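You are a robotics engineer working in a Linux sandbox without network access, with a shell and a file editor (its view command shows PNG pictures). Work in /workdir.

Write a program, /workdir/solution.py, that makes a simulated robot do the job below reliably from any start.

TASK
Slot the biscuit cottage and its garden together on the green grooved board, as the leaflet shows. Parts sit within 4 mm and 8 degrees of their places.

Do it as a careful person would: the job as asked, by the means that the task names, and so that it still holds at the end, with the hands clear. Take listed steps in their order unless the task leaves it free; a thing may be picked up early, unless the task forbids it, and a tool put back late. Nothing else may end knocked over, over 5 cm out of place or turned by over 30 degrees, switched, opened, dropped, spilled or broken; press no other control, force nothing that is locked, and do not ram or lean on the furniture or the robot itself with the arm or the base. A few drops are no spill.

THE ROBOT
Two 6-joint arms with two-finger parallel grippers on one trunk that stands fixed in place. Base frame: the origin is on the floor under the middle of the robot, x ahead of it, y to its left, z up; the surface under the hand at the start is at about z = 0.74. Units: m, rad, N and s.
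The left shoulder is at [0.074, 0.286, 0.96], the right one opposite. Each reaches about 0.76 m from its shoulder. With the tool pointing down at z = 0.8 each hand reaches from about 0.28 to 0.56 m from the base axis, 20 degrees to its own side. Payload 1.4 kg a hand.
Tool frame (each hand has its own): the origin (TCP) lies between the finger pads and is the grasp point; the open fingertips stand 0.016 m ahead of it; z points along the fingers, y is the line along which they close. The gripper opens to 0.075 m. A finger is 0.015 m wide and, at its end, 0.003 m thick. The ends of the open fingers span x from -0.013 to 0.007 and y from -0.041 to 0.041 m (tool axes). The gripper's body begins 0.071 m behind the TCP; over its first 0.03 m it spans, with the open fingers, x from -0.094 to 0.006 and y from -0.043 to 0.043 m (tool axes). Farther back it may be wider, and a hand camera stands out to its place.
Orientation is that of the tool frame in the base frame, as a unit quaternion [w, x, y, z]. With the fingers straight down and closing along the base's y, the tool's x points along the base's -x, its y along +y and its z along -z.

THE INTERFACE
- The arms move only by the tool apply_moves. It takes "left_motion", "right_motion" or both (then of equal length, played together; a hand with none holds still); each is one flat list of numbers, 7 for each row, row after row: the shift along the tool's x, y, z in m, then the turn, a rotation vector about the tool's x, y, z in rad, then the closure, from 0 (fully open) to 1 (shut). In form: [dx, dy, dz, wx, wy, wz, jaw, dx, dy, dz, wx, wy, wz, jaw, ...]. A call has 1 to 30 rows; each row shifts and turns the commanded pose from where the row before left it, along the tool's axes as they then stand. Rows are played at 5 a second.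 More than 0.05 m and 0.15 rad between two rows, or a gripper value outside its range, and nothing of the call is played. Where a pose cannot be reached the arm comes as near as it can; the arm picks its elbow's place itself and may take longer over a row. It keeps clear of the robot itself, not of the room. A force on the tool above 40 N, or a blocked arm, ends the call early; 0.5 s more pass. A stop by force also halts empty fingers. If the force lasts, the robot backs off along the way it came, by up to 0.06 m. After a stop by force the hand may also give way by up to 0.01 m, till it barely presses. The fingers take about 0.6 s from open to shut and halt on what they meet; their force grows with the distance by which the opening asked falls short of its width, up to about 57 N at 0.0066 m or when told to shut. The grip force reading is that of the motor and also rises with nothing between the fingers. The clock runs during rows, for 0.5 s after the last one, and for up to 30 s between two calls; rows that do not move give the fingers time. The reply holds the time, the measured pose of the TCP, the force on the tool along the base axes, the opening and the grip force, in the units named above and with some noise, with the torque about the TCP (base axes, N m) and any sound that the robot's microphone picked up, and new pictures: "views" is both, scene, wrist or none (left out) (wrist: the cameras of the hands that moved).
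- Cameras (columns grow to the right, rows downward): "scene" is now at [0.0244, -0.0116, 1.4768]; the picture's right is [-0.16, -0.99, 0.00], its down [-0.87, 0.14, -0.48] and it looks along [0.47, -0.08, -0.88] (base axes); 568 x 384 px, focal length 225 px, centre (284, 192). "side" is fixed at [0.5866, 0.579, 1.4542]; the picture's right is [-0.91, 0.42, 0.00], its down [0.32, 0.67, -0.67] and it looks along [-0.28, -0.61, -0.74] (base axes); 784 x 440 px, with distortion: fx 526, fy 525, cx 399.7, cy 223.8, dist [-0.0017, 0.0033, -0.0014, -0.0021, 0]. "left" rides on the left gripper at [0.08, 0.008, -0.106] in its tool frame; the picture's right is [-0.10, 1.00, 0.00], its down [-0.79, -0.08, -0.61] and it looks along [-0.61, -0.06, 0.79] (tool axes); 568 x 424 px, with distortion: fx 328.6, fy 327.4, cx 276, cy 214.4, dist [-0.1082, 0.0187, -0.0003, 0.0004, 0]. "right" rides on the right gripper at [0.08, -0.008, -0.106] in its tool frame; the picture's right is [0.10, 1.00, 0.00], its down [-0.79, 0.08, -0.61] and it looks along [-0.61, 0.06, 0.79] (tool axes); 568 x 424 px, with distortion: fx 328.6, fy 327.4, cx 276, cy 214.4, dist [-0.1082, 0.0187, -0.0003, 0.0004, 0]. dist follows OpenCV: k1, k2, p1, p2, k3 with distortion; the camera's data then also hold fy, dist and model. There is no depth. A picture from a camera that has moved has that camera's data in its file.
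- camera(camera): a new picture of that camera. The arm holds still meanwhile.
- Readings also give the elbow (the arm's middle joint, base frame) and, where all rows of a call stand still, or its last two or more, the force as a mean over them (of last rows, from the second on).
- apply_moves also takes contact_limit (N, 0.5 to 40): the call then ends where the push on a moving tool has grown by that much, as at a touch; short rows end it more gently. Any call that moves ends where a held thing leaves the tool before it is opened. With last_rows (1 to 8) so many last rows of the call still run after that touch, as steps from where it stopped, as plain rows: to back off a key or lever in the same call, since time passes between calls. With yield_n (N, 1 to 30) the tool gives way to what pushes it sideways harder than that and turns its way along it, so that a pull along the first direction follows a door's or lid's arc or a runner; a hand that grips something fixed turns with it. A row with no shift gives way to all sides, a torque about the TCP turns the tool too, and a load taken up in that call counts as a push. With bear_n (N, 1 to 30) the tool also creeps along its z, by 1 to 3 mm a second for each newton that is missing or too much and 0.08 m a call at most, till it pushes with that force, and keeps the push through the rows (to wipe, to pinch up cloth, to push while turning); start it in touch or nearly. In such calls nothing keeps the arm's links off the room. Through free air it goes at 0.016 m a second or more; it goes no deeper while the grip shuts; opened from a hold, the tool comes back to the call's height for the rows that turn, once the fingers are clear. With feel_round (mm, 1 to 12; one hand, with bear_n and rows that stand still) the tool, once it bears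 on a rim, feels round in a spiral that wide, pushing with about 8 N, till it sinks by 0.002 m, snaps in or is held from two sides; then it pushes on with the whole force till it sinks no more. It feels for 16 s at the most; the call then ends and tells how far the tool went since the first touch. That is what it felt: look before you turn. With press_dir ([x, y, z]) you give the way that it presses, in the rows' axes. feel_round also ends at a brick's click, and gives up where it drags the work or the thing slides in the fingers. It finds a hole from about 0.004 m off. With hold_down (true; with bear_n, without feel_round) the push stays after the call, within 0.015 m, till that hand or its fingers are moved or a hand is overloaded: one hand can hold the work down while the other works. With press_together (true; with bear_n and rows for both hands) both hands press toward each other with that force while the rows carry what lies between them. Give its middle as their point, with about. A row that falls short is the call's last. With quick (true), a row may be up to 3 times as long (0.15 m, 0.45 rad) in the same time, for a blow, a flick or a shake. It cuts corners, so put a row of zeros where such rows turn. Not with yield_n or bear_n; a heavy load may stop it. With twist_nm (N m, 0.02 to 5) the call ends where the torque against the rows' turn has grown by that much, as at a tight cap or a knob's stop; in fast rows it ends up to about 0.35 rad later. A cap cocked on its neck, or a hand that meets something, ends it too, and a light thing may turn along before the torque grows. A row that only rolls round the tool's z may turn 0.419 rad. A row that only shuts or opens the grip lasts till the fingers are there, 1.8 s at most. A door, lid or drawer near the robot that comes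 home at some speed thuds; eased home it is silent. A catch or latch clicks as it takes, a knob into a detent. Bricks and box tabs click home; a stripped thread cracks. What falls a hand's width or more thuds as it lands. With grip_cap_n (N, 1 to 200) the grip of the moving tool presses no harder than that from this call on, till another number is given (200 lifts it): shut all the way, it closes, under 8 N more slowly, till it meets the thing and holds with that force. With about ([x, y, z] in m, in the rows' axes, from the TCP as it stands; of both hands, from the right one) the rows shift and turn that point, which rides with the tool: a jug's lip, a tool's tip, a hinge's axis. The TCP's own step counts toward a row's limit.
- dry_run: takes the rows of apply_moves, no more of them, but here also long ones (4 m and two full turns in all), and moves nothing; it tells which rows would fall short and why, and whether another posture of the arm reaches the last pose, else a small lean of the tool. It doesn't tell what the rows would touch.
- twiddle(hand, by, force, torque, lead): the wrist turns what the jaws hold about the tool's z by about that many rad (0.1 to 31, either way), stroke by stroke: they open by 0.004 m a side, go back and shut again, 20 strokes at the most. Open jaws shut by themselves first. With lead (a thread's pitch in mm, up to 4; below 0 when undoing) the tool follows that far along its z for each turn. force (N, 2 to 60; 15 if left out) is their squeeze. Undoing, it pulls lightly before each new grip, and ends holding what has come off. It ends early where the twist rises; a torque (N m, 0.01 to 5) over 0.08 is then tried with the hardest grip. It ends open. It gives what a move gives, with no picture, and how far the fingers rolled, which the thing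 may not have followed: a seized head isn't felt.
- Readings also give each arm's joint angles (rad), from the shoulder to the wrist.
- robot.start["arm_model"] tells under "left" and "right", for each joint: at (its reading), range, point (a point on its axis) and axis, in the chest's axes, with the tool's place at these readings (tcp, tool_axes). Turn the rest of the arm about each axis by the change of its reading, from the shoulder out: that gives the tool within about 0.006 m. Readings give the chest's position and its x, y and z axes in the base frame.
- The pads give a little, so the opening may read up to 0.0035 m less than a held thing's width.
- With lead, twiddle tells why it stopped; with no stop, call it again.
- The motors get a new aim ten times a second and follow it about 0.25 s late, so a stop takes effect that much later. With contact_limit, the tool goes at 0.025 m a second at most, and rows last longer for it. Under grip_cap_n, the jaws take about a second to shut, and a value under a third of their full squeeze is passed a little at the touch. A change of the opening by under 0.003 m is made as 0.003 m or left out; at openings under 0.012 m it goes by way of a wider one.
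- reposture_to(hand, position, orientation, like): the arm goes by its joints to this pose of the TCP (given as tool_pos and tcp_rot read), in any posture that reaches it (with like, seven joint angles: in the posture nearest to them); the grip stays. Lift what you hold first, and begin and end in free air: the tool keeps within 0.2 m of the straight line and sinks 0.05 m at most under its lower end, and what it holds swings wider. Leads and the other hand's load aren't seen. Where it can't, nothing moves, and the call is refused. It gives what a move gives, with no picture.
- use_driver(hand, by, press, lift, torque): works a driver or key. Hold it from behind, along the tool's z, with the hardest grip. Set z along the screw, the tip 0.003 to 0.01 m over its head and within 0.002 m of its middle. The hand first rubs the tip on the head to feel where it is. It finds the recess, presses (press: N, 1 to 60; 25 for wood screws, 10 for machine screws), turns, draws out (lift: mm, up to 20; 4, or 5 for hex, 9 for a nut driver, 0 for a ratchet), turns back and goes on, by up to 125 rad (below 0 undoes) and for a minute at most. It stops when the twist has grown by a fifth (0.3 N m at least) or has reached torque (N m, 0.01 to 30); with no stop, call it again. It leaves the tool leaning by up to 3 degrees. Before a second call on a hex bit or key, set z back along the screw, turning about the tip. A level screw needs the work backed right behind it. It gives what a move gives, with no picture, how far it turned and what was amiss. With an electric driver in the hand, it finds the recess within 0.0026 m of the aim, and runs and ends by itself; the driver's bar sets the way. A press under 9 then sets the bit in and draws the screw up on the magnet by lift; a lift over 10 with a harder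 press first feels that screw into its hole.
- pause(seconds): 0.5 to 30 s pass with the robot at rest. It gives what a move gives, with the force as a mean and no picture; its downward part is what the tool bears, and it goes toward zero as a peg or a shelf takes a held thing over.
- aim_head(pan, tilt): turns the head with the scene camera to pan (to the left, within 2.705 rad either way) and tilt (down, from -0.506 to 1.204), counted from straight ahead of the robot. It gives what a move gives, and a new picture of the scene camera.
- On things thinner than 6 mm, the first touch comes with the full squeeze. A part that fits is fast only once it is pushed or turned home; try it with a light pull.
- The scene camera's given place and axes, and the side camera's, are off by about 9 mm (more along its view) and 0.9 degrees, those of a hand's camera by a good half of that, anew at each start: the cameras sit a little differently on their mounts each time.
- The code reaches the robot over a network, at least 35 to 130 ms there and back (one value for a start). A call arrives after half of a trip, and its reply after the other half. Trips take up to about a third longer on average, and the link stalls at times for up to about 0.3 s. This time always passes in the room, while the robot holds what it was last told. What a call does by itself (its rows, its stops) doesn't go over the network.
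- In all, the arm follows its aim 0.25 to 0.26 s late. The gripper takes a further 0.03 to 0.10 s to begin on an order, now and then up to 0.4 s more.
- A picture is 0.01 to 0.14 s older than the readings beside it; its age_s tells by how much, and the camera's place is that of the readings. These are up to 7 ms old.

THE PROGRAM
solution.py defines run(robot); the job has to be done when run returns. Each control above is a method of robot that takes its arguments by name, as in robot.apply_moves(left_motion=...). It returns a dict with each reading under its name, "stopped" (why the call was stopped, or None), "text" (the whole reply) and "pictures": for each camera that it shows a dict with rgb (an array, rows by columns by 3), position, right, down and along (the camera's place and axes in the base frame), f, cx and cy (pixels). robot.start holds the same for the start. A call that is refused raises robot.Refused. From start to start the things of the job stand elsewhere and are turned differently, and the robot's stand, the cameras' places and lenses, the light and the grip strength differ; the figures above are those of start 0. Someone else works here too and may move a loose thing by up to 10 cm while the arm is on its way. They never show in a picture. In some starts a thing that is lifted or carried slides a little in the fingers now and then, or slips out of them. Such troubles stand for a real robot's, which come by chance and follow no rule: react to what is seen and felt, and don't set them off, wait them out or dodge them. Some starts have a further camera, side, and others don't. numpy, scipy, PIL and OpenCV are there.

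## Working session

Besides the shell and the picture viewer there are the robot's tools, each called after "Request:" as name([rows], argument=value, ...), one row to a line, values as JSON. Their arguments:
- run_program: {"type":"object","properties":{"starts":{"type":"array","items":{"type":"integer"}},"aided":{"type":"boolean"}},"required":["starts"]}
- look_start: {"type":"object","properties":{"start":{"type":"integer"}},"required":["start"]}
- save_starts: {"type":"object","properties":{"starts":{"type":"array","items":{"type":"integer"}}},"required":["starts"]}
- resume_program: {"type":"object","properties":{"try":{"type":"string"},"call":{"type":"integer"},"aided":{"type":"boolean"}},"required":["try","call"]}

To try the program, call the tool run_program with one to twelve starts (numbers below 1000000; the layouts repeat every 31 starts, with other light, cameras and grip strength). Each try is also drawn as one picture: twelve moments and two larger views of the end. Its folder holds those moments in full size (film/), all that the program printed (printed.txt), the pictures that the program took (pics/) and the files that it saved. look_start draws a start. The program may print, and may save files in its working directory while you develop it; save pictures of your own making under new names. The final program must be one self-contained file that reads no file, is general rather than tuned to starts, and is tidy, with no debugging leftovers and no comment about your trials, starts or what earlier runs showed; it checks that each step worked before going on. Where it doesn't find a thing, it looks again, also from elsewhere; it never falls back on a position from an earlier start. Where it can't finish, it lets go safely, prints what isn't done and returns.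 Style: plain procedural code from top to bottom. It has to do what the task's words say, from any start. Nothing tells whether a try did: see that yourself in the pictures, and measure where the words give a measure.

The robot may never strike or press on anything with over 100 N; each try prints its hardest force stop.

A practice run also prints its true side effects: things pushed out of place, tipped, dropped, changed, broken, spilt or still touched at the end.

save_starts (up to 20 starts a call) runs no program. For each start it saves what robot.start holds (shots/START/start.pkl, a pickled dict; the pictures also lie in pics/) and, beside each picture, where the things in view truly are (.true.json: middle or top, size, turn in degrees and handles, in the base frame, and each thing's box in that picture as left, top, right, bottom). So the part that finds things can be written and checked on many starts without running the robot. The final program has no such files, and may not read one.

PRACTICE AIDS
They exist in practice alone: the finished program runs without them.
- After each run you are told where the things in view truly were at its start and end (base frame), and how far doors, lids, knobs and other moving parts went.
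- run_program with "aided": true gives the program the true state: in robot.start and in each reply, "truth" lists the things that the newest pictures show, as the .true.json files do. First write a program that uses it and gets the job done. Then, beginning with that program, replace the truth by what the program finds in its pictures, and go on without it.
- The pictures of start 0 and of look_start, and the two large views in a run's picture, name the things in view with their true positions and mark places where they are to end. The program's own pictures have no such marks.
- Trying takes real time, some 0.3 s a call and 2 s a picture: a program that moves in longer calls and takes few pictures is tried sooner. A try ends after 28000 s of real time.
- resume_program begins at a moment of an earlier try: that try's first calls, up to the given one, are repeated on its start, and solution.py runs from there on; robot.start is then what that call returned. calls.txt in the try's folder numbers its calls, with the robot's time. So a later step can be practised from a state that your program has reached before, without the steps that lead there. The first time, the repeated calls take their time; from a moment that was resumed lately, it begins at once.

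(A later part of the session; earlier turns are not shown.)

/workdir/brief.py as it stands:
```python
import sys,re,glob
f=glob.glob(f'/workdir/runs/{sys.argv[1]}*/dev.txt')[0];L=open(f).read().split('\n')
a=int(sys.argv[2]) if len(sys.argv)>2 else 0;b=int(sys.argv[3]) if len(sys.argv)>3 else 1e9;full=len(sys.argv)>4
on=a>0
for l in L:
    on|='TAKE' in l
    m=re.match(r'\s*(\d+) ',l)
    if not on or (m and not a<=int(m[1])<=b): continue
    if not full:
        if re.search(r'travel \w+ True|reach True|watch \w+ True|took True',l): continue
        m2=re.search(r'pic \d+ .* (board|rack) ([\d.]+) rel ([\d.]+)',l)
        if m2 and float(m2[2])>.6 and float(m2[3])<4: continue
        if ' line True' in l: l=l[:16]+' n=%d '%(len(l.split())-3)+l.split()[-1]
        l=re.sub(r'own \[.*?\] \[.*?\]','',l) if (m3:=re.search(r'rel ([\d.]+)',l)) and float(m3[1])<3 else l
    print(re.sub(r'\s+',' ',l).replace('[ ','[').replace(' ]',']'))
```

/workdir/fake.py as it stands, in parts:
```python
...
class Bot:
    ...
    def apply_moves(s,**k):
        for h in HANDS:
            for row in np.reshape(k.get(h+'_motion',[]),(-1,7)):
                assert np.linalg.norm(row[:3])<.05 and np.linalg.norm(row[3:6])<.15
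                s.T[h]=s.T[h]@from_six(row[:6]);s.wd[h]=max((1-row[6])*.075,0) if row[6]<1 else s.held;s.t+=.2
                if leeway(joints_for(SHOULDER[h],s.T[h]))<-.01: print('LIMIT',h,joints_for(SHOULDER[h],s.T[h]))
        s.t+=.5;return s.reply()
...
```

```bash
cd /workdir && python brief.py 019_start21 | grep -A60 -m1 "TAKE gable" | cut -c1-190; echo; python brief.py 019_start11 | grep -A40 -m1 "TAKE gable" | cut -c1-190
```

```text
 873 TAKE gable 4 left face-28 at [0. 0. 86.] tilt 0 cost 0.4 to board [-45. 70.] call 332
 886 reach False [-6.1 -7. -23.4] [2.9 0.7 -1.2] call 336
 890 reach False [-5.6 -6.6 -23.2] [2.9 0.6 -1.2] call 338
 904 pic 73 left house rack 0.57 rel 3.9 own [0.6 -0.9 -0.] [-0. -0. 0.3] 
 905 pic 73 left gable 4 0.78 rel 0.9 
 905 took False 0.0747 0.0 call 343
 905 TAKE gable 3 left edge-28 at [-0. -3. 115.] tilt 0 cost 0.8 to board [-45. 70.] call 343
 913 pic 74 left house rack 0.6 rel 1.3 
 936 pic 75 right gable 3 0.5 rel 2.2 TRUE-EST [2. -2.1 -0.2] tilt 1/2
 939 pic 76 left board 0.67 rel 4.9 own [-0.4 0.5 0.] [-0. 0. 0.] 
 939 pic 76 left gable 3 0.16 rel 0.0 TRUE-EST [-0.6 -0.3 -2.2] tilt 1/1
 942 line True n=3 63.1/0.8/-3
 946 lower False 63.1/0.8/-3 62.3/4.2/4 60.7/8.0/10
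 957 pic 77 right board 0.45 rel 4.9 own [-0.1 -0.9 0.] [-0. -0. 0.1] 
 958 pic 77 right gable 3 0.62 rel 7.6 own [-1.7 -4.2 -2.9] [-0.1 0.4 5.] TRUE-EST [5.1 1.1 0.6] tilt 0/1
 960 pic 78 left board 0.6 rel 4.3 own [-0.5 0.1 -0.] [-0. -0. 0.1] 
 960 pic 78 left gable 3 0.23 rel 0.0 TRUE-EST [2.4 1.2 0.3] tilt 0/0
 963 line True n=4 61.9/0.8/-9
1000 lower False 61.9/0.8/-9 51.8/0.8/-9 45.0/1.1/-6 39.6/0.6/-3 35.3/1.3/1 29.0/0.8/2 28.6/1.8/10 W 28.3/4.4/10 27.8/3.9/15 W 27.5/5.0/14 27.3/4.3/15
1023 pic 79 right gable 3 0.44 rel 0.0 TRUE-EST [2.8 0.4 0.6] tilt 1/0
1026 pic 80 left board 0.6 rel 2.0 
1026 pic 80 left gable 3 0.34 rel 0.0 TRUE-EST [1. 0.1 1.4] tilt 1/0
1026 set False gable 3 misfit [67.8 0.2] pre 28.3/4.9/1 call 384 t 872.9
1040 pic 81 right board 0.36 rel 0.0 
1040 pic 81 right gable 3 0.47 rel 0.9 TRUE-EST [2.2 -7.3 2.2] tilt 3/6
1043 pic 82 left board 0.59 rel 2.2 
1043 pic 82 left gable 3 0.25 rel 0.0 TRUE-EST [0.9 -7.2 2.4] tilt 3/6
1046 line True n=3 63.9/0.8/-7
1052 lower False 63.9/0.8/-7 60.0/1.8/-3 58.6/6.1/4 58.2/6.0/11
1069 pic 83 right board 0.46 rel 3.1 own [0.4 -1. 0.] [0. -0. 0.2] 
1069 pic 83 right gable 3 0.29 rel 0.0 TRUE-EST [2. -9.1 1.] tilt 4/1
1072 pic 84 left gable 3 0.32 rel 0.0 TRUE-EST [1.2 -8.1 2.2] tilt 4/1
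1087 pic 85 right board 0.51 rel 2.0 
1087 pic 85 right gable 3 0.58 rel 4.7 own [-1.2 -3.8 0.2] [0. -0. 0.3] TRUE-EST [3.1 -3.7 1.3] tilt 4/1
1089 pic 86 left gable 3 0.12 rel 0.0 TRUE-EST [3.1 -3.8 1.3] tilt 4/1
1097 line True n=9 66.2/0.3/-1
1112 lower False 66.2/0.3/-1 60.0/3.1/1 58.7/3.7/7 W 57.6/9.1/6 56.5/10.0/13
1115 set False gable 3 misfit [67.6 1.4] pre 57.2/10.8/1 call 418 t 942.0
1129 pic 87 right board 0.51 rel 1.9 
1129 pic 87 right gable 3 0.49 rel 1.4 TRUE-EST [5. -3.7 1.7] tilt 3/1
1131 pic 88 left board 0.58 rel 2.7 
1131 pic 88 left gable 3 0.13 rel 0.0 TRUE-EST [4.3 -3.2 1.1] tilt 3/1
1134 line True n=3 63.0/0.9/-7
1140 lower False 63.0/0.9/-7 60.4/2.3/-1 58.8/5.9/5 58.0/6.5/12
1150 pic 89 right board 0.57 rel 1.0 
1151 pic 89 right gable 3 0.47 rel 6.8 own [-0.6 4.2 -3.6] [-0.7 -0.4 0.4] TRUE-EST [6. -9.4 5.] tilt 3/1
1153 pic 90 left gable 3 0.19 rel 0.0 TRUE-EST [4.6 -8.2 3.8] tilt 3/1
1160 line True n=8 62.1/0.7/-9
1192 lower False 62.1/0.7/-9 55.8/1.3/-5 54.8/3.1/2 54.1/3.4/9 W 53.9/4.2/9 53.1/3.7/14 W 53.3/4.6/14 53.5/3.9/15
1207 pic 91 right board 0.5 rel 1.1 
1207 pic 91 right gable 3 0.28 rel 0.0 TRUE-EST [5.1 -9.9 2.2] tilt 4/1
1209 pic 92 left board 0.59 rel 2.1 
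1210 pic 92 left gable 3 0.29 rel 0.0 TRUE-EST [5.2 -8.3 2.9] tilt 4/0
1210 set False gable 3 misfit [71.1 0.6] pre 54.4/2.6/1 call 453 t 1002.8
1231 pic 93 right house rack 0.82 rel 4.4 own [-0.5 0.1 0.] [-0. 0. -0.1] 
1231 pic 93 right gable 3 0.49 rel 3.0 own [0.3 -0.9 1.4] [0.1 -0. -0.2] TRUE-EST [7.5 -8.3 3.] tilt 4/1
1232 pic 94 left house rack 0.21 rel 0.0 
1232 pic 94 left gable 3 0.15 rel 0.0 TRUE-EST [7.5 -8.3 3.] tilt 4/1
1238 line True n=5 14.3/0.6/-1
1260 lower False 14.3/0.6/-1 7.6/1.8/1 5.4/1.6/6 W 5.1/5.8/6 4.4/4.8/12 W 4.6/6.7/13 4.3/6.4/13
1268 pic 95 right house rack 0.65 rel 5.1 own [-0.2 0.3 0.] [-0. 0. -0.] 

 552 TAKE gable 3 left edge-42 at [-0. -4. 114.] tilt 0 cost 1.0 to board [-45. 70.] call 230
 584 pic 63 right gable 3 0.64 rel 3.6 own [0.7 1.8 -1.3] [1.3 -0.3 -0.8] TRUE-EST [1.8 -0.7 -0.] tilt 1/0
 586 pic 64 left gable 3 0.61 rel 1.4 TRUE-EST [1.2 -0.9 -0.6] tilt 1/0
 593 line True n=7 60.2/0.6/-7
 611 lower True 60.2/0.6/-7 57.5/1.3/-2 47.8/1.3/-3 44.0/2.4/1 37.8/2.1/3 28.6/1.2/2 23.7/0.6/5 14.2/0.3/3 6.8/0.8/4 0.5/1.5/5
 614 pic 65 right gable 3 0.6 rel 2.1 TRUE-EST [1.2 -0.3 0.2] tilt 0/0
 619 pic 66 right gable 3 0.64 rel 0.3 TRUE-EST [0.3 0. -0.1] tilt 0/0
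 619 set True gable 3 misfit [0.2 0.3] pre -0.2/1.2/0 call 263 t 584.9
 619 TAKE gable 4 left edge-35 at [-0. -3. 115.] tilt 0 cost 0.9 to board [-45. 1.] call 263
 622 pic 67 left house rack 0.6 rel 2.2 
 626 !! call 268 apply_moves stopped in row 4 (left hand): the held thing left the tool; the commanded pose is now the measured one []
 640 pic 68 right gable 4 0.4 rel 0.0 TRUE-EST [1.5 -0.1 -5.3] tilt 1/1
 642 pic 69 left gable 4 0.31 rel 0.0 TRUE-EST [0.2 2. -5.1] tilt 1/1
 651 pic 70 right gable 4 0.48 rel 7.5 own [3.1 2.8 -6.2] [-0.2 -1.6 -9.8] TRUE-EST [-1.2 -1. 1.2] tilt 1/2
 653 pic 71 left gable 4 0.18 rel 0.0 TRUE-EST [-1.1 -1.1 1.2] tilt 1/2
 657 line True n=3 67.4/0.9/0
 660 lower False 67.4/0.9/0 60.7/0.4/1 58.7/7.8/7
 678 pic 72 right gable 4 0.41 rel 0.0 TRUE-EST [0.2 -4.9 1.6] tilt 1/1
 680 pic 73 left gable 4 0.42 rel 0.0 TRUE-EST [0.8 -5. 1.3] tilt 1/1
 680 set False gable 4 misfit [70.8 0.8] pre 59.3/5.1/1 call 287 t 634.6
 698 pic 74 right gable 4 0.5 rel 12.2 own [3.6 -11.8 1.2] [-3.9 -1.6 3.] TRUE-EST [-0.7 1.4 -0.9] tilt 3/5
 700 pic 75 left gable 4 0.17 rel 0.0 TRUE-EST [-1.1 1.6 -1.] tilt 3/5
 708 line True n=6 66.3/0.4/1
 712 lower False 66.3/0.4/1 62.2/0.9/5 60.0/8.2/10
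 722 pic 76 right gable 4 0.4 rel 0.0 TRUE-EST [-1.1 -1.7 -0.3] tilt 2/1
 724 pic 77 left gable 4 0.42 rel 0.0 TRUE-EST [-0.6 -1.7 -0.8] tilt 2/1
 731 pic 78 right gable 4 0.5 rel 4.8 own [0.5 -4.8 -0.6] [-3.3 -0.4 -0.3] TRUE-EST [-0.6 -0.4 -0.1] tilt 2/2
 734 pic 79 left gable 4 0.16 rel 0.0 TRUE-EST [-0.5 -0.5 -0.1] tilt 2/2
 737 line True n=5 64.3/0.5/-5
 743 lower False 64.3/0.5/-5 62.2/1.9/1 58.9/7.1/5 57.7/7.6/12
 748 set False gable 4 misfit [71.4 1.8] pre 58.6/8.3/1 call 316 t 682.8
 758 pic 80 right gable 4 0.49 rel 6.6 own [1.5 -6.7 0.8] [-2.2 -0.7 1.4] TRUE-EST [0.4 1.1 0.2] tilt 3/3
 760 pic 81 left gable 4 0.15 rel 0.0 TRUE-EST [-0.8 1.7 -1.4] tilt 3/3
 763 line True n=3 63.2/0.9/-5
 767 lower False 63.2/0.9/-5 61.5/3.4/2 59.9/5.4/8
 779 pic 82 right gable 4 0.51 rel 7.6 own [6.7 -2.9 -0.4] [-2.1 -3.5 7.1] TRUE-EST [-3.8 -1.1 0.3] tilt 2/5
 781 pic 83 left gable 4 0.21 rel 0.0 TRUE-EST [-3.4 -1.1 0.4] tilt 2/5
 787 line True n=6 66.8/0.9/-2
 798 lower False 66.8/0.9/-2 60.5/1.2/-0 53.3/0.4/1 44.7/0.5/-0 38.6/0.2/2 32.7/2.6/4 31.9/5.7/11
 814 pic 84 right gable 4 0.51 rel 8.7 own [-7.2 0.8 -1.] [-1.7 3.5 -7.3] TRUE-EST [0.8 -2.3 1.6] tilt 6/3
 817 pic 85 left gable 4 0.12 rel 0.0 TRUE-EST [0.1 -1.6 1.1] tilt 6/3
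```

```bash
cd /workdir && python brief.py 019_start11 555 566 full | cut -c1-170; python brief.py 019_start11 619 632 full | cut -c1-170; echo; python brief.py 019_start21 873 925 full | cut -c1-170; grep -h -A12 "TAKE gable" runs/019_start{0,2,9}/dev.txt | grep -E "TAKE|took"
```

```text
 556 travel right True [0.238 -0.33 0.989] lead [4.1 -1.8 -4.] [0.2 0.4 0.1] call 231
 559 travel left True [0.584 0.205 0.907] lead [4.1 1.5 2.4] [-0.4 0.1 0.1] call 232
 560 pic 62 left house rack 0.66 rel 3.4 own [-0.8 0.4 -0.] [-0. 0. 0.1] 
 561 reach True [0. 0.4 0.2] [0.1 -0.1 0.] call 234
 562 reach True [0.6 0.6 -0.7] [0.1 0.1 0.2] call 235
 563 reach True [-0.8 -0.4 0.8] [-0.1 -0. -0.1] call 236
Traceback (most recent call last):
 File "/workdir/devrun.py", line 39, in main
 try: body(Spy(robot))
 ~~~~^^^^^^^^^^^^
 File "/workdir/src/k_run.py", line 38, in run
 elif all(build(world, kind) for kind in ORDER):
 ~~~^^^^^^^^^^^^^^^^^^^^^^^^^^^^^^^^^^^^^^
 File "/workdir/src/k_run.py", line 38, in <genexpr>
 elif all(build(world, kind) for kind in ORDER):
 ~~~~~^^^^^^^^^^^^^
 File "/workdir/devrun.py", line 23, in h
 r=g(*a,**k);after(r,*a,**k);return r
 File "/workdir/src/j_job.py", line 315, in build
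 if not (take(world, plan) and deliver(world, plan)):
 ~~~~~~~^^^^^^^^^^^^^
 File "/workdir/src/j_job.py", line 199, in deliver
 if seat and set_in(world, hand, grip, name, seat):
 ~~~~~~^^^^^^^^^^^^^^^^^^^^^^^^^^^^^^^
 File "/workdir/devrun.py", line 23, in h
 r=g(*a,**k);after(r,*a,**k);return r
 File "/workdir/src/j_job.py", line 166, in set_in
 part_seen, group_seen = look_at_held(world, cameras, name, group)
 ~~~~~~~~~~~~^^^^^^^^^^^^^^^^^^^^^^^^^^^^^
 File "/workdir/src/j_job.py", line 135, in look_at_held
 group_seen |= fits(track(world, view, group, NUDGED))
 ~~~~~^^^^^^^^^^^^^^^^^^^^^^^^^^^^
 File "/workdir/devrun.py", line 31, in track_
 b=inv(pose_of(w,v['camera']))@pose_of(w,name);l=w['things'][name]['local'].copy();r=_track(w,v,name,*a,**k)
 ~~~~~~^^^^^^^^^^^^^^^^^
 File "/workdir/src/f_world.py", line 173, in track
 result = fit(view, movers, others, frame, known + slack)
 File "/workdir/src/e_vision.py", line 140, in fit
 edges = visible_edges(view, movers, others)
 File "/workdir/src/e_vision.py", line 56, in visible_edges
 points = np.concatenate([carry(pose, solid["points"]) for pose, solid in solids])
ValueError: need at least one array to concatenate

 619 pic 66 right gable 3 0.64 rel 0.3 own [0.1 0.2 0.1] [0. -0. -0.3] TRUE-EST [0.3 0. -0.1] tilt 0/0
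 619 set True gable 3 misfit [0.2 0.3] pre -0.2/1.2/0 call 263 t 584.9
 619 TAKE gable 4 left edge-35 at [-0. -3. 115.] tilt 0 cost 0.9 to board [-45. 1.] call 263
 621 travel left True [0.624 0.211 0.905] lead [1. -0.8 1.6] [0.1 -0. 0.1] call 264
 622 pic 67 left house rack 0.6 rel 2.2 own [-0.1 -0.6 -0.] [-0. 0. 0.1] 
 622 reach True [-2.6 -0.1 -1.8] [0. -0.2 -0.2] call 265
 623 reach True [-0.7 0.6 -1.7] [0. -0.3 -0.1] call 266
 624 reach True [-0.6 -0.1 0.] [0.1 0.1 0.2] call 267
 626 !! call 268 apply_moves stopped in row 4 (left hand): the held thing left the tool; the commanded pose is now the measured one []
 629 reach True [2.6 0.3 1.9] [-0.1 0.5 0.2] call 270
 629 took True 0.0065 3.5 call 270
Traceback (most recent call last):
 File "/workdir/devrun.py", line 39, in main
 try: body(Spy(robot))
 ~~~~^^^^^^^^^^^^
 File "/workdir/src/k_run.py", line 38, in run
 elif all(build(world, kind) for kind in ORDER):
 ~~~^^^^^^^^^^^^^^^^^^^^^^^^^^^^^^^^^^^^^^
 File "/workdir/src/k_run.py", line 38, in <genexpr>
 elif all(build(world, kind) for kind in ORDER):
 ~~~~~^^^^^^^^^^^^^
 File "/workdir/devrun.py", line 23, in h
 r=g(*a,**k);after(r,*a,**k);return r
 File "/workdir/src/j_job.py", line 315, in build
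 if not (take(world, plan) and deliver(world, plan)):
 ~~~~~~~^^^^^^^^^^^^^
 File "/workdir/src/j_job.py", line 199, in deliver
 if seat and set_in(world, hand, grip, name, seat):
 ~~~~~~^^^^^^^^^^^^^^^^^^^^^^^^^^^^^^^
 File "/workdir/devrun.py", line 23, in h
 r=g(*a,**k);after(r,*a,**k);return r
 File "/workdir/src/j_job.py", line 166, in set_in
 part_seen, group_seen = look_at_held(world, cameras, name, group)
 ~~~~~~~~~~~~^^^^^^^^^^^^^^^^^^^^^^^^^^^^^
 File "/workdir/src/j_job.py", line 135, in look_at_held
 group_seen |= fits(track(world, view, group, NUDGED))
 ~~~~~^^^^^^^^^^^^^^^^^^^^^^^^^^^^
 File "/workdir/devrun.py", line 31, in track_
 b=inv(pose_of(w,v['camera']))@pose_of(w,name);l=w['things'][name]['local'].copy();r=_track(w,v,name,*a,**k)
 ~~~~~~^^^^^^^^^^^^^^^^^
 File "/workdir/src/f_world.py", line 173, in track
 result = fit(view, movers, others, frame, known + slack)
 File "/workdir/src/e_vision.py", line 140, in fit
 edges = visible_edges(view, movers, others)
 File "/workdir/src/e_vision.py", line 56, in visible_edges
 points = np.concatenate([carry(pose, solid["points"]) for pose, solid in solids])
ValueError: need at least one array to concatenate


 873 pic 71 left board 0.86 rel 0.2 own [-0.1 -0. 0.] [-0. 0. 0.1] 
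 873 pic 71 left pointed tree 9 0.96 rel 0.7 own [0.6 -0.1 0.3] [0.3 -0.2 -0.4] TRUE-EST [-0.9 0.4 -0.3] tilt 1/0
 873 set True pointed tree 9 misfit [0.6 0.6] pre -0.1/1.2/0 call 332 t 743.9
 873 TAKE gable 4 left face-28 at [0. 0. 86.] tilt 0 cost 0.4 to board [-45. 70.] call 332
 882 travel left True [0.535 0.205 0.877] lead [4.7 9.5 22.1] [-3. -1. 1.5] call 334
 884 pic 72 left house rack 0.71 rel 3.3 own [-0.4 -0. -0.] [-0. 0. -0.] 
 886 reach False [-6.1 -7. -23.4] [2.9 0.7 -1.2] call 336
 890 reach False [-5.6 -6.6 -23.2] [2.9 0.6 -1.2] call 338
 894 travel right True [0.254 -0.321 0.991] lead [-0.3 -0.9 -0.9] [-0.1 0.2 0.3] call 339
 903 travel left True [0.431 0.179 0.826] lead [7.1 13.1 -3.2] [-2. 0.8 -0.6] call 342
 903 watch left True dist 256.0
 904 pic 73 left house rack 0.57 rel 3.9 own [0.6 -0.9 -0.] [-0. -0. 0.3] 
 905 pic 73 left gable 4 0.78 rel 0.9 own [-0.7 -0.2 0.] [0.2 0.1 -0.1] 
 905 took False 0.0747 0.0 call 343
 905 TAKE gable 3 left edge-28 at [-0. -3. 115.] tilt 0 cost 0.8 to board [-45. 70.] call 343
 912 travel left True [0.479 0.207 0.905] lead [1.1 -0.2 2.9] [0.4 0.1 -0.5] call 345
 913 pic 74 left house rack 0.6 rel 1.3 own [-0. 0.2 -0.] [0. 0. 0.1] 
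 915 reach True [0.5 0.2 0.8] [-0.2 -0.1 0.1] call 347
 916 reach True [0. 0.9 1.3] [0. 0. -0.1] call 348
 916 reach True [-0.3 0.5 0.5] [0. 0. -0.1] call 349
 922 reach True [0.5 -0.4 -0.5] [-0.1 0.4 0.] call 352
 922 took True 0.0065 35.7 call 352
Not done: 2 x gable not in place.
Not done: 2 x roof not in place.
Not done: 1 x toadstool not in place.
Not done: 1 x frog not in place.
Not done: 2 x gumdrop not in place.
Not done: 1 x gate not in place.
Not done: 4 x fence not in place.

 518 TAKE gable 4 left face-14 at [ 0.  0. 86.] tilt 0 cost 0.2 to board [-45.   1.] call 183
 538  took True 0.0065 8.7 call 193
 616 TAKE gable 3 left face+0 at [ 0.  0. 86.] tilt 0 cost 0.0 to board [-45.  70.] call 223
 629  took True 0.0062 41.2 call 232
 367 TAKE gable 3 left face+21 at [ 0.  0. 86.] tilt 0 cost 0.3 to board [-45.  70.] call 142
 383  took True 0.0066 7.8 call 151
 435 TAKE gable 4 left edge-21 at [ -0.  -2. 116.] tilt 0 cost 0.8 to board [-45.   1.] call 174
 448  took True 0.0076 12.7 call 182
 368 TAKE gable 3 left edge-28 at [ -0.  -3. 115.] tilt 0 cost 0.8 to board [-45.   1.] call 150
 384  took True 0.0078 8.1 call 159
 434 TAKE gable 4 left edge-35 at [ -0.  -3. 115.] tilt 0 cost 0.9 to board [-45.  70.] call 182
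 449  took True 0.0075 13.0 call 190
```

```bash
cd /workdir && for d in runs/019_start{0,2,9,11,21}; do echo $d; grep -E "TAKE|took" $d/dev.txt | awk '/TAKE/{t=$3" "$4" "$5" "$6" "$7} /took True/{printf "%s: %s %s | ", t,$4*1000,$5}' | sed 's/ at//g; s/ tree//g'; echo; done; sed -n '345,353p' runs/019_start21/calls.txt;  sed -n '265,271p' runs/019_start11/calls.txt; sed -n '228,233p' runs/019_start0/calls.txt
```

```text
runs/019_start0
cleft 8 right face+0: 6.5 9.3 | wall 1 left face+0: 5.9 37.4 | wall 2 left face+14: 6.5 9.4 | pointed 9 right face+0: 7.3 16.4 | gable 4 left face-14: 6.5 8.7 | gable 3 left face+0: 6.2 41.2 | roof 2 right edge-28: 56.4 10.6 | roof 1 left edge+0: 56.7 9.8 | toadstool 6 right edge+0: 42.4 9.6 | frog 7 right face+0: 6.5 37.6 | gumdrop 1 right edge+0: 25.1 3.9 | gumdrop 2 right edge+28: 24.6 3.2 | gumdrop 2 left edge+0: 24 7.5 | gate 5 right face-21: 5.4 36.7 | fence 3 right face-7: 6.2 36.9 | fence 2 right face-7: 6.2 37.4 | fence 1 right face+0: 6.2 6.5 | fence 4 right edge+7: 67.2 6.2 | 
runs/019_start2
cleft 8 right face-7: 6.2 35.6 | wall 1 left face-21: 6 35.3 | wall 2 left edge-21: 60 9.1 | pointed 9 right edge-21: 42.8 10.9 | gable 3 left face+21: 6.6 7.8 | gable 4 left edge-21: 7.6 12.7 | roof 1 right edge-35: 56.5 10.5 | roof 2 left edge+0: 56.7 10.8 | toadstool 6 right edge-42: 42.8 6.7 | frog 7 right face-14: 6.7 37.1 | gumdrop 2 left edge-21: 23.8 5.9 | gumdrop 1 right edge+21: 23.7 5.9 | gate 5 right face+0: 6.2 35.4 | fence 3 right face-35: 6.5 36.7 | fence 4 right face-7: 7.7 13.6 | fence 2 right face-7: 6.2 35.8 | fence 1 right face+0: 6.6 36.6 | gumdrop 2 left edge+21: 24.4 7.2 | 
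runs/019_start9
cleft 8 right face-42: 7.2 14.2 | wall 1 left face+0: 7.5 13.6 | wall 2 left face+0: 7.5 13.5 | pointed 9 right edge-42: 42.3 11.1 | gable 3 left edge-28: 7.8 8.1 | gable 4 left edge-35: 7.5 13.0 | roof 2 left edge+28: 56.7 10.7 | roof 1 left edge+0: 57 7.2 | roof 1 left edge+0: 56.7 7.9 | 
runs/019_start11
cleft 8 right face-35: 6.5 7.7 | wall 1 left face-49: 5.4 31.5 | wall 2 left edge-28: 59.8 9.4 | pointed 9 right edge-28: 42.8 8.3 | gable 3 left edge-42: 7.5 10.7 | gable 4 left edge-35: 6.5 3.5 | 
runs/019_start21
cleft 8 right face+0: 6.3 36.4 | wall 1 left face-14: 7.5 14.2 | wall 2 right face-42: 6.5 7.4 | pointed 9 right edge+0: 43 9.5 | gable 3 left edge-28: 6.5 35.7 | 
345 792.1 s apply_moves
346 792.2 s camera
347 793.6 s apply_moves
348 795.4 s apply_moves
349 796.7 s apply_moves
350 798.7 s apply_moves
351 800.2 s apply_moves
352 801.4 s apply_moves
353 807.4 s apply_moves
265 589.6 s camera
266 591.7 s apply_moves
267 593.1 s apply_moves
268 595.0 s apply_moves
269 596.5 s apply_moves
270 597.7 s apply_moves
271 603.7 s apply_moves
228 508.4 s apply_moves
229 510.2 s apply_moves
230 511.9 s apply_moves
231 513.5 s apply_moves
232 514.7 s apply_moves
233 519.5 s apply_moves
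```

```bash
cd /workdir && grep -A9 "TAKE wall 1" runs/019_start21/dev.txt | cut -c1-120; cat > solution.py <<'E'
def run(robot):
    def go(op,n=2,dz=0,**k):
        r=robot.apply_moves(left_motion=[0,0,dz,0,0,0,1-op/75]*n,**k)
        return '%.1f/%.0f'%(r['left_grip_width']*1e3,r['left_gripper_force'])
    go(23,grip_cap_n=200)
    for a in (5.4,6.0,6.3,6.6,7.0):
        print('direct',a,*[(go(23),go(a,1)+'>'+go(a,1)+'>'+go(a,1,.0003*(-1)**i))[1] for i in range(6)])
    for a in (5.4,6.0,6.3,6.6):
        print('via 11',a,*[(go(20),go(11,3),go(a,1)+'>'+go(a,1))[2] for i in range(6)])
    for a in (6.0,6.6):
        print('5rows',a,*[(go(23),go(a,5))[1] for i in range(8)])
E
```

```text
 343 TAKE wall 1 left face-14 at [ 0.  0. 50.] tilt 0 cost 0.1 to board [-9. 36.] call 115
 352   travel left True [0.4   0.205 0.851] lead [-1.1 -0.7  2.2] [ 0.1 -0.3  0.1] call 117
 353    pic 40 left  house rack 0.65 rel 2.5 own [-0.2  0.2 -0. ] [-0.   0.  -0.1] 
 353    reach True [ 1.  -0.3 -4.6] [ 0.2  0.7 -0.8] call 118
 355    reach True [ 0.2 -0.4  1.7] [-0.  -0.   0.3] call 119
 356    reach True [-0.6  0.9  1.1] [-0.1 -0.3 -0. ] call 120
 361    reach True [-1.  -0.5 -2.4] [ 0.2  0.  -0.1] call 123
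 361  took True 0.0075 14.2 call 123
 366   travel right True [ 0.259 -0.318  0.989] lead [ 3.1 -2.2 -2.7] [-0.   0.3  0.4] call 124
 374   travel left True [ 0.421 -0.062  0.816] lead [ 0.1 -0.5  1.1] [ 0.2 -0.2  0.3] call 125
```

Request:
resume_program(try="019_start21", call=120)

```text
start 21: the program ran to its end; ended at 603 s after 249 calls; force stops 0; side effects: cot wall2 is still touched; picture: runs/020_start21/film.png
truly, at the start (base frame, m): grooved board middle [0.379, -0.068, 0.747], turned -95.0 degrees; wall biscuit middle [0.439, 0.207, 0.778], turned -89.0 degrees; wall biscuit middle [0.397, 0.207, 0.778], turned -89.0 degrees; gable biscuit middle [0.523, 0.209, 0.807], turned -89.0 degrees; gable biscuit middle [0.481, 0.208, 0.807], turned -89.0 degrees; cleft tree biscuit middle [0.385, -0.386, 0.784], turned -93.0 degrees; pointed tree biscuit middle [0.434, -0.297, 0.793], turned -93.0 degrees; frog biscuit middle [0.389, -0.295, 0.775], turned -93.0 degrees; toadstool biscuit middle [0.34, -0.384, 0.772], turned -93.0 degrees; fence biscuit middle [0.295, -0.382, 0.767], turned -93.0 degrees; fence biscuit middle [0.299, -0.29, 0.767], turned -93.0 degrees; fence biscuit middle [0.25, -0.38, 0.767], turned -93.0 degrees; fence biscuit middle [0.254, -0.288, 0.767], turned -93.0 degrees; gate biscuit middle [0.344, -0.292, 0.771], turned -93.0 degrees; roof biscuit middle [0.308, 0.2, 0.744], turned -87.0 degrees; roof biscuit middle [0.213, 0.204, 0.744], turned -86.0 degrees
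truly, at the end (base frame, m): grooved board middle [0.379, -0.068, 0.747], turned -95.0 degrees; wall biscuit middle [0.439, 0.207, 0.778], turned -89.0 degrees; wall biscuit middle [0.397, 0.207, 0.778], turned -89.0 degrees; gable biscuit middle [0.523, 0.209, 0.807], turned -89.0 degrees; gable biscuit middle [0.481, 0.208, 0.807], turned -89.0 degrees; cleft tree biscuit middle [0.428, -0.155, 0.781], turned 84.0 degrees; pointed tree biscuit middle [0.434, -0.297, 0.793], turned -93.0 degrees; frog biscuit middle [0.389, -0.295, 0.775], turned -93.0 degrees; toadstool biscuit middle [0.34, -0.384, 0.772], turned -93.0 degrees; fence biscuit middle [0.295, -0.382, 0.767], turned -93.0 degrees; fence biscuit middle [0.299, -0.29, 0.767], turned -93.0 degrees; fence biscuit middle [0.25, -0.38, 0.767], turned -93.0 degrees; fence biscuit middle [0.254, -0.288, 0.767], turned -93.0 degrees; gate biscuit middle [0.344, -0.292, 0.771], turned -93.0 degrees; roof biscuit middle [0.308, 0.2, 0.744], turned -87.0 degrees; roof biscuit middle [0.213, 0.204, 0.744], turned -86.0 degrees
direct 5.4 7.5/14>7.5/14>7.5/14 6.5/38>6.3/37>6.3/37 6.7/11>6.7/12>6.7/12 6.0/42>6.5/8>6.5/8 6.5/7>6.5/8>6.5/8 6.5/7>6.5/6>6.5/7
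direct 6.0 6.5/7>6.5/7>6.5/7 6.5/7>6.5/7>6.5/7 6.5/6>6.5/7>6.5/7 6.5/8>6.5/7>6.5/7 6.5/7>6.5/7>6.5/7 6.5/7>6.5/8>6.5/6
direct 6.3 7.3/0>7.3/0>7.3/0 5.7/42>5.7/42>5.7/41 6.5/5>6.5/5>6.5/5 7.3/0>7.3/0>7.3/0 6.7/2>6.7/2>6.7/2 6.5/6>6.5/6>6.5/5
direct 6.6 7.3/0>7.3/0>7.3/0 6.7/2>6.7/3>6.7/2 7.5/0>7.5/0>7.5/0 7.0/0>7.0/0>7.0/0 6.7/3>6.7/4>6.7/3 7.5/0>7.5/0>7.5/0
direct 7.0 6.7/1>6.7/0>6.7/0 7.5/0>7.5/0>7.5/0 7.3/0>7.3/0>7.3/0 6.7/2>6.7/2>6.7/2 7.5/0>7.5/0>7.5/0 7.0/0>7.0/0>7.0/0
via 11 5.4 5.7/43>5.5/43 6.5/6>6.5/5 6.5/8>6.5/8 6.5/8>6.5/8 6.5/8>6.5/8 6.5/8>6.5/9
via 11 6.0 6.7/0>6.7/0 6.5/5>6.5/5 7.0/0>7.0/0 6.5/4>6.5/4 7.0/0>7.0/0 6.5/4>6.5/4
via 11 6.3 6.5/3>6.5/3 6.5/2>6.5/2 7.0/0>7.0/0 6.5/3>6.5/3 7.0/0>7.0/0 6.5/4>6.5/3
via 11 6.6 7.0/0>7.0/0 6.5/2>6.5/3 6.5/2>6.5/2 6.5/2>6.5/2 6.5/2>6.5/1 6.5/1>6.5/2
5rows 6.0 6.5/6 7.0/0 6.5/3 6.5/7 6.7/0 6.5/4 6.5/7 6.7/0
5rows 6.6 6.5/4 7.0/0 6.5/2 7.3/0 6.5/2 7.3/0 6.7/1 7.3/0
```

```bash
cd /workdir && cat > solution.py <<'E'
def run(robot):
    def go(op,n=2,dz=0,**k):
        r=robot.apply_moves(left_motion=[0,0,dz,0,0,0,1-op/75]*n,**k)
        return '%.1f/%.0f'%(r['left_grip_width']*1e3,r['left_gripper_force'])
    for a in (2,4,5,5.4,6.0,6.5,7.0,8,12):
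        print('direct',a,*[(go(23),go(a,2))[1] for i in range(8)])
    for a in (5.4,6.5):
        print('200',a,*[(go(23),go(a,5,grip_cap_n=200))[1] for i in range(8)])
    for a in (5.4,6.5,4):
        print('cap12',a,*[(go(23,3),go(a,5,grip_cap_n=12))[1] for i in range(6)])
E
```

```text
(no output)
```

Request:
run_program(starts=[21], aided=true)

```text
start 21: the program ran to its end; ended at 285 s after 212 calls; force stops 0; side effects: none; picture: runs/021_start21/film.png
truly, at the start (base frame, m): grooved board middle [0.379, -0.068, 0.747], turned -95.0 degrees; wall biscuit middle [0.439, 0.207, 0.778], turned -89.0 degrees; wall biscuit middle [0.397, 0.207, 0.778], turned -89.0 degrees; gable biscuit middle [0.523, 0.209, 0.807], turned -89.0 degrees; gable biscuit middle [0.481, 0.208, 0.807], turned -89.0 degrees; cleft tree biscuit middle [0.385, -0.386, 0.784], turned -93.0 degrees; pointed tree biscuit middle [0.434, -0.297, 0.793], turned -93.0 degrees; frog biscuit middle [0.389, -0.295, 0.775], turned -93.0 degrees; toadstool biscuit middle [0.34, -0.384, 0.772], turned -93.0 degrees; fence biscuit middle [0.295, -0.382, 0.767], turned -93.0 degrees; fence biscuit middle [0.299, -0.29, 0.767], turned -93.0 degrees; fence biscuit middle [0.25, -0.38, 0.767], turned -93.0 degrees; fence biscuit middle [0.254, -0.288, 0.767], turned -93.0 degrees; gate biscuit middle [0.344, -0.292, 0.771], turned -93.0 degrees; roof biscuit middle [0.308, 0.2, 0.744], turned -87.0 degrees; roof biscuit middle [0.213, 0.204, 0.744], turned -86.0 degrees
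truly, at the end (base frame, m): grooved board middle [0.379, -0.068, 0.747], turned -95.0 degrees; wall biscuit middle [0.439, 0.207, 0.778], turned -89.0 degrees; wall biscuit middle [0.397, 0.207, 0.778], turned -89.0 degrees; gable biscuit middle [0.523, 0.209, 0.807], turned -89.0 degrees; gable biscuit middle [0.481, 0.208, 0.807], turned -89.0 degrees; cleft tree biscuit middle [0.385, -0.386, 0.784], turned -93.0 degrees; pointed tree biscuit middle [0.434, -0.297, 0.793], turned -93.0 degrees; frog biscuit middle [0.389, -0.295, 0.775], turned -93.0 degrees; toadstool biscuit middle [0.34, -0.384, 0.772], turned -93.0 degrees; fence biscuit middle [0.295, -0.382, 0.767], turned -93.0 degrees; fence biscuit middle [0.299, -0.29, 0.767], turned -93.0 degrees; fence biscuit middle [0.25, -0.38, 0.767], turned -93.0 degrees; fence biscuit middle [0.254, -0.288, 0.767], turned -93.0 degrees; gate biscuit middle [0.344, -0.292, 0.771], turned -93.0 degrees; roof biscuit middle [0.308, 0.2, 0.744], turned -87.0 degrees; roof biscuit middle [0.213, 0.204, 0.744], turned -86.0 degrees
direct 2 1.0/0 2.0/0 2.2/0 2.5/0 1.3/0 2.5/0 2.7/0 1.5/0
direct 4 5.0/0 3.7/0 3.5/0 3.0/0 4.0/0 4.0/0 4.0/0 4.3/0
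direct 5 4.5/0 5.0/0 5.7/0 5.5/0 5.0/0 4.3/0 4.5/0 4.7/0
direct 5.4 5.5/0 5.3/0 6.3/0 4.7/0 5.3/0 4.5/0 5.3/0 4.5/0
direct 6.0 5.0/0 6.0/0 6.0/0 6.0/0 6.3/0 6.3/0 6.5/0 5.3/0
direct 6.5 6.5/0 7.0/0 5.7/0 7.5/0 6.7/0 5.7/0 7.5/0 6.7/0
direct 7.0 7.5/0 7.3/0 6.5/0 6.7/0 7.5/0 7.0/0 7.7/0 7.5/0
direct 8 7.3/0 8.5/0 9.0/0 8.0/0 8.0/0 8.0/0 8.0/0 8.0/0
direct 12 12.0/0 12.0/0 12.0/0 12.0/0 12.0/0 12.0/0 12.0/0 12.0/0
200 5.4 6.0/0 6.0/0 6.0/0 5.7/0 5.5/0 5.3/0 4.5/0 5.0/0
200 6.5 5.7/0 5.7/0 7.5/0 6.7/0 7.5/0 7.0/0 6.0/0 6.0/0
cap12 5.4 6.7/0 5.7/0 5.5/0 5.3/0 6.5/0 5.3/0
cap12 6.5 7.5/0 7.7/0 5.5/0 5.3/0 7.0/0 6.0/0
cap12 4 5.7/0 5.5/0 5.0/0 2.7/0 5.5/0 5.3/0
```

```bash
cd /workdir && ls -la . src && wc -l src/*.py
```

```text
.:
total 284
drwxr-xr-x 11 agent agent   4096 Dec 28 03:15 .
drwxr-xr-x 22 root  root    4096 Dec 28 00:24 ..
drwxr-xr-x  2 agent agent   4096 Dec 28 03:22 __pycache__
-rw-r--r--  1 agent agent 126901 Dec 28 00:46 armcal.pkl
-rw-r--r--  1 agent agent   1492 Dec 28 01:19 armcal.py
-rw-r--r--  1 agent agent   1724 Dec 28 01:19 armcal2.py
-rw-r--r--  1 agent agent   1893 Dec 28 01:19 boardba.py
-rw-r--r--  1 agent agent   2298 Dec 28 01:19 boardfit.py
-rw-r--r--  1 agent agent    843 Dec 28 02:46 brief.py
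-rw-r--r--  1 agent agent   1807 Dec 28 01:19 core.py
-rw-r--r--  1 agent agent   1652 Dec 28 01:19 core_old.py
-rw-r--r--  1 agent agent   1775 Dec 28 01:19 dev2.py
-rw-r--r--  1 agent agent   2725 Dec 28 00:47 dev3.py
-rw-r--r--  1 agent agent   1493 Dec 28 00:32 devlib.py
-rw-r--r--  1 agent agent   6498 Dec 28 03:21 devrun.py
-rw-r--r--  1 agent agent   2022 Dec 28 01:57 devw.py
-rw-r--r--  1 agent agent    364 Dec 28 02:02 ed.py
-rw-r--r--  1 agent agent   1695 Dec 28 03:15 fake.py
-rw-r--r--  1 agent agent   1504 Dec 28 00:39 fing0.py
-rw-r--r--  1 agent agent   1017 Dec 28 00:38 kin.py
-rw-r--r--  1 agent agent   1414 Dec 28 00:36 kinfit.py
-rw-r--r--  1 agent agent   1094 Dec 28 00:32 lib0.py
drwxr-xr-x  2 agent agent   4096 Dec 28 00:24 pics
-rw-r--r--  1 agent agent   1822 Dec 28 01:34 plantest.py
-rw-r--r--  1 agent agent   2775 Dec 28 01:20 rackba.py
-rw-r--r--  1 agent agent   1634 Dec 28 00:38 reach0.py
-rw-r--r--  1 agent agent   1485 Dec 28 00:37 rect0.py
-rw-r--r--  1 agent agent   1609 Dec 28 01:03 rect1.py
drwxr-xr-x 33 agent agent   4096 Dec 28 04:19 runs
drwxr-xr-x 33 agent agent   4096 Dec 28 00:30 shots
-rw-r--r--  1 agent agent    105 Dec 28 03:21 sol_dev.py
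-rw-r--r--  1 agent agent    514 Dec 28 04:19 solution.py
drwxr-xr-x  2 agent agent   4096 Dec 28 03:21 src
drwxr-xr-x  2 agent agent   4096 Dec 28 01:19 src_old
drwxr-xr-x  2 agent agent   4096 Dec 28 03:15 src_v1
drwxr-xr-x  3 agent agent   4096 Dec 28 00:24 start0
-rw-r--r--  1 agent agent    407 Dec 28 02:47 t.py
-rw-r--r--  1 agent agent    308 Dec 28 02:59 t2.py
drwxr-xr-x  2 agent agent   4096 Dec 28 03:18 v

src:
total 112
drwxr-xr-x  2 agent agent  4096 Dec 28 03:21 .
drwxr-xr-x 11 agent agent  4096 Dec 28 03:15 ..
-rw-r--r--  1 agent agent  1304 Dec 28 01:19 a_head.py
-rw-r--r--  1 agent agent  7489 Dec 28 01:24 b_solids.py
-rw-r--r--  1 agent agent  4670 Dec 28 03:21 c_shapes.py
-rw-r--r--  1 agent agent  4195 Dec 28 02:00 d_arm.py
-rw-r--r--  1 agent agent  9012 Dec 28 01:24 e_vision.py
-rw-r--r--  1 agent agent  8656 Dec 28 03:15 f_world.py
-rw-r--r--  1 agent agent 11641 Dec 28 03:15 g_plan.py
-rw-r--r--  1 agent agent  7728 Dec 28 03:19 h_move.py
-rw-r--r--  1 agent agent 11715 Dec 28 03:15 i_look.py
-rw-r--r--  1 agent agent 16279 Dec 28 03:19 j_job.py
-rw-r--r--  1 agent agent  2060 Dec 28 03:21 k_run.py
   56 src/a_head.py
  153 src/b_solids.py
   71 src/c_shapes.py
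   83 src/d_arm.py
  169 src/e_vision.py
  199 src/f_world.py
  226 src/g_plan.py
  167 src/h_move.py
  236 src/i_look.py
  317 src/j_job.py
   46 src/k_run.py
 1723 total
```

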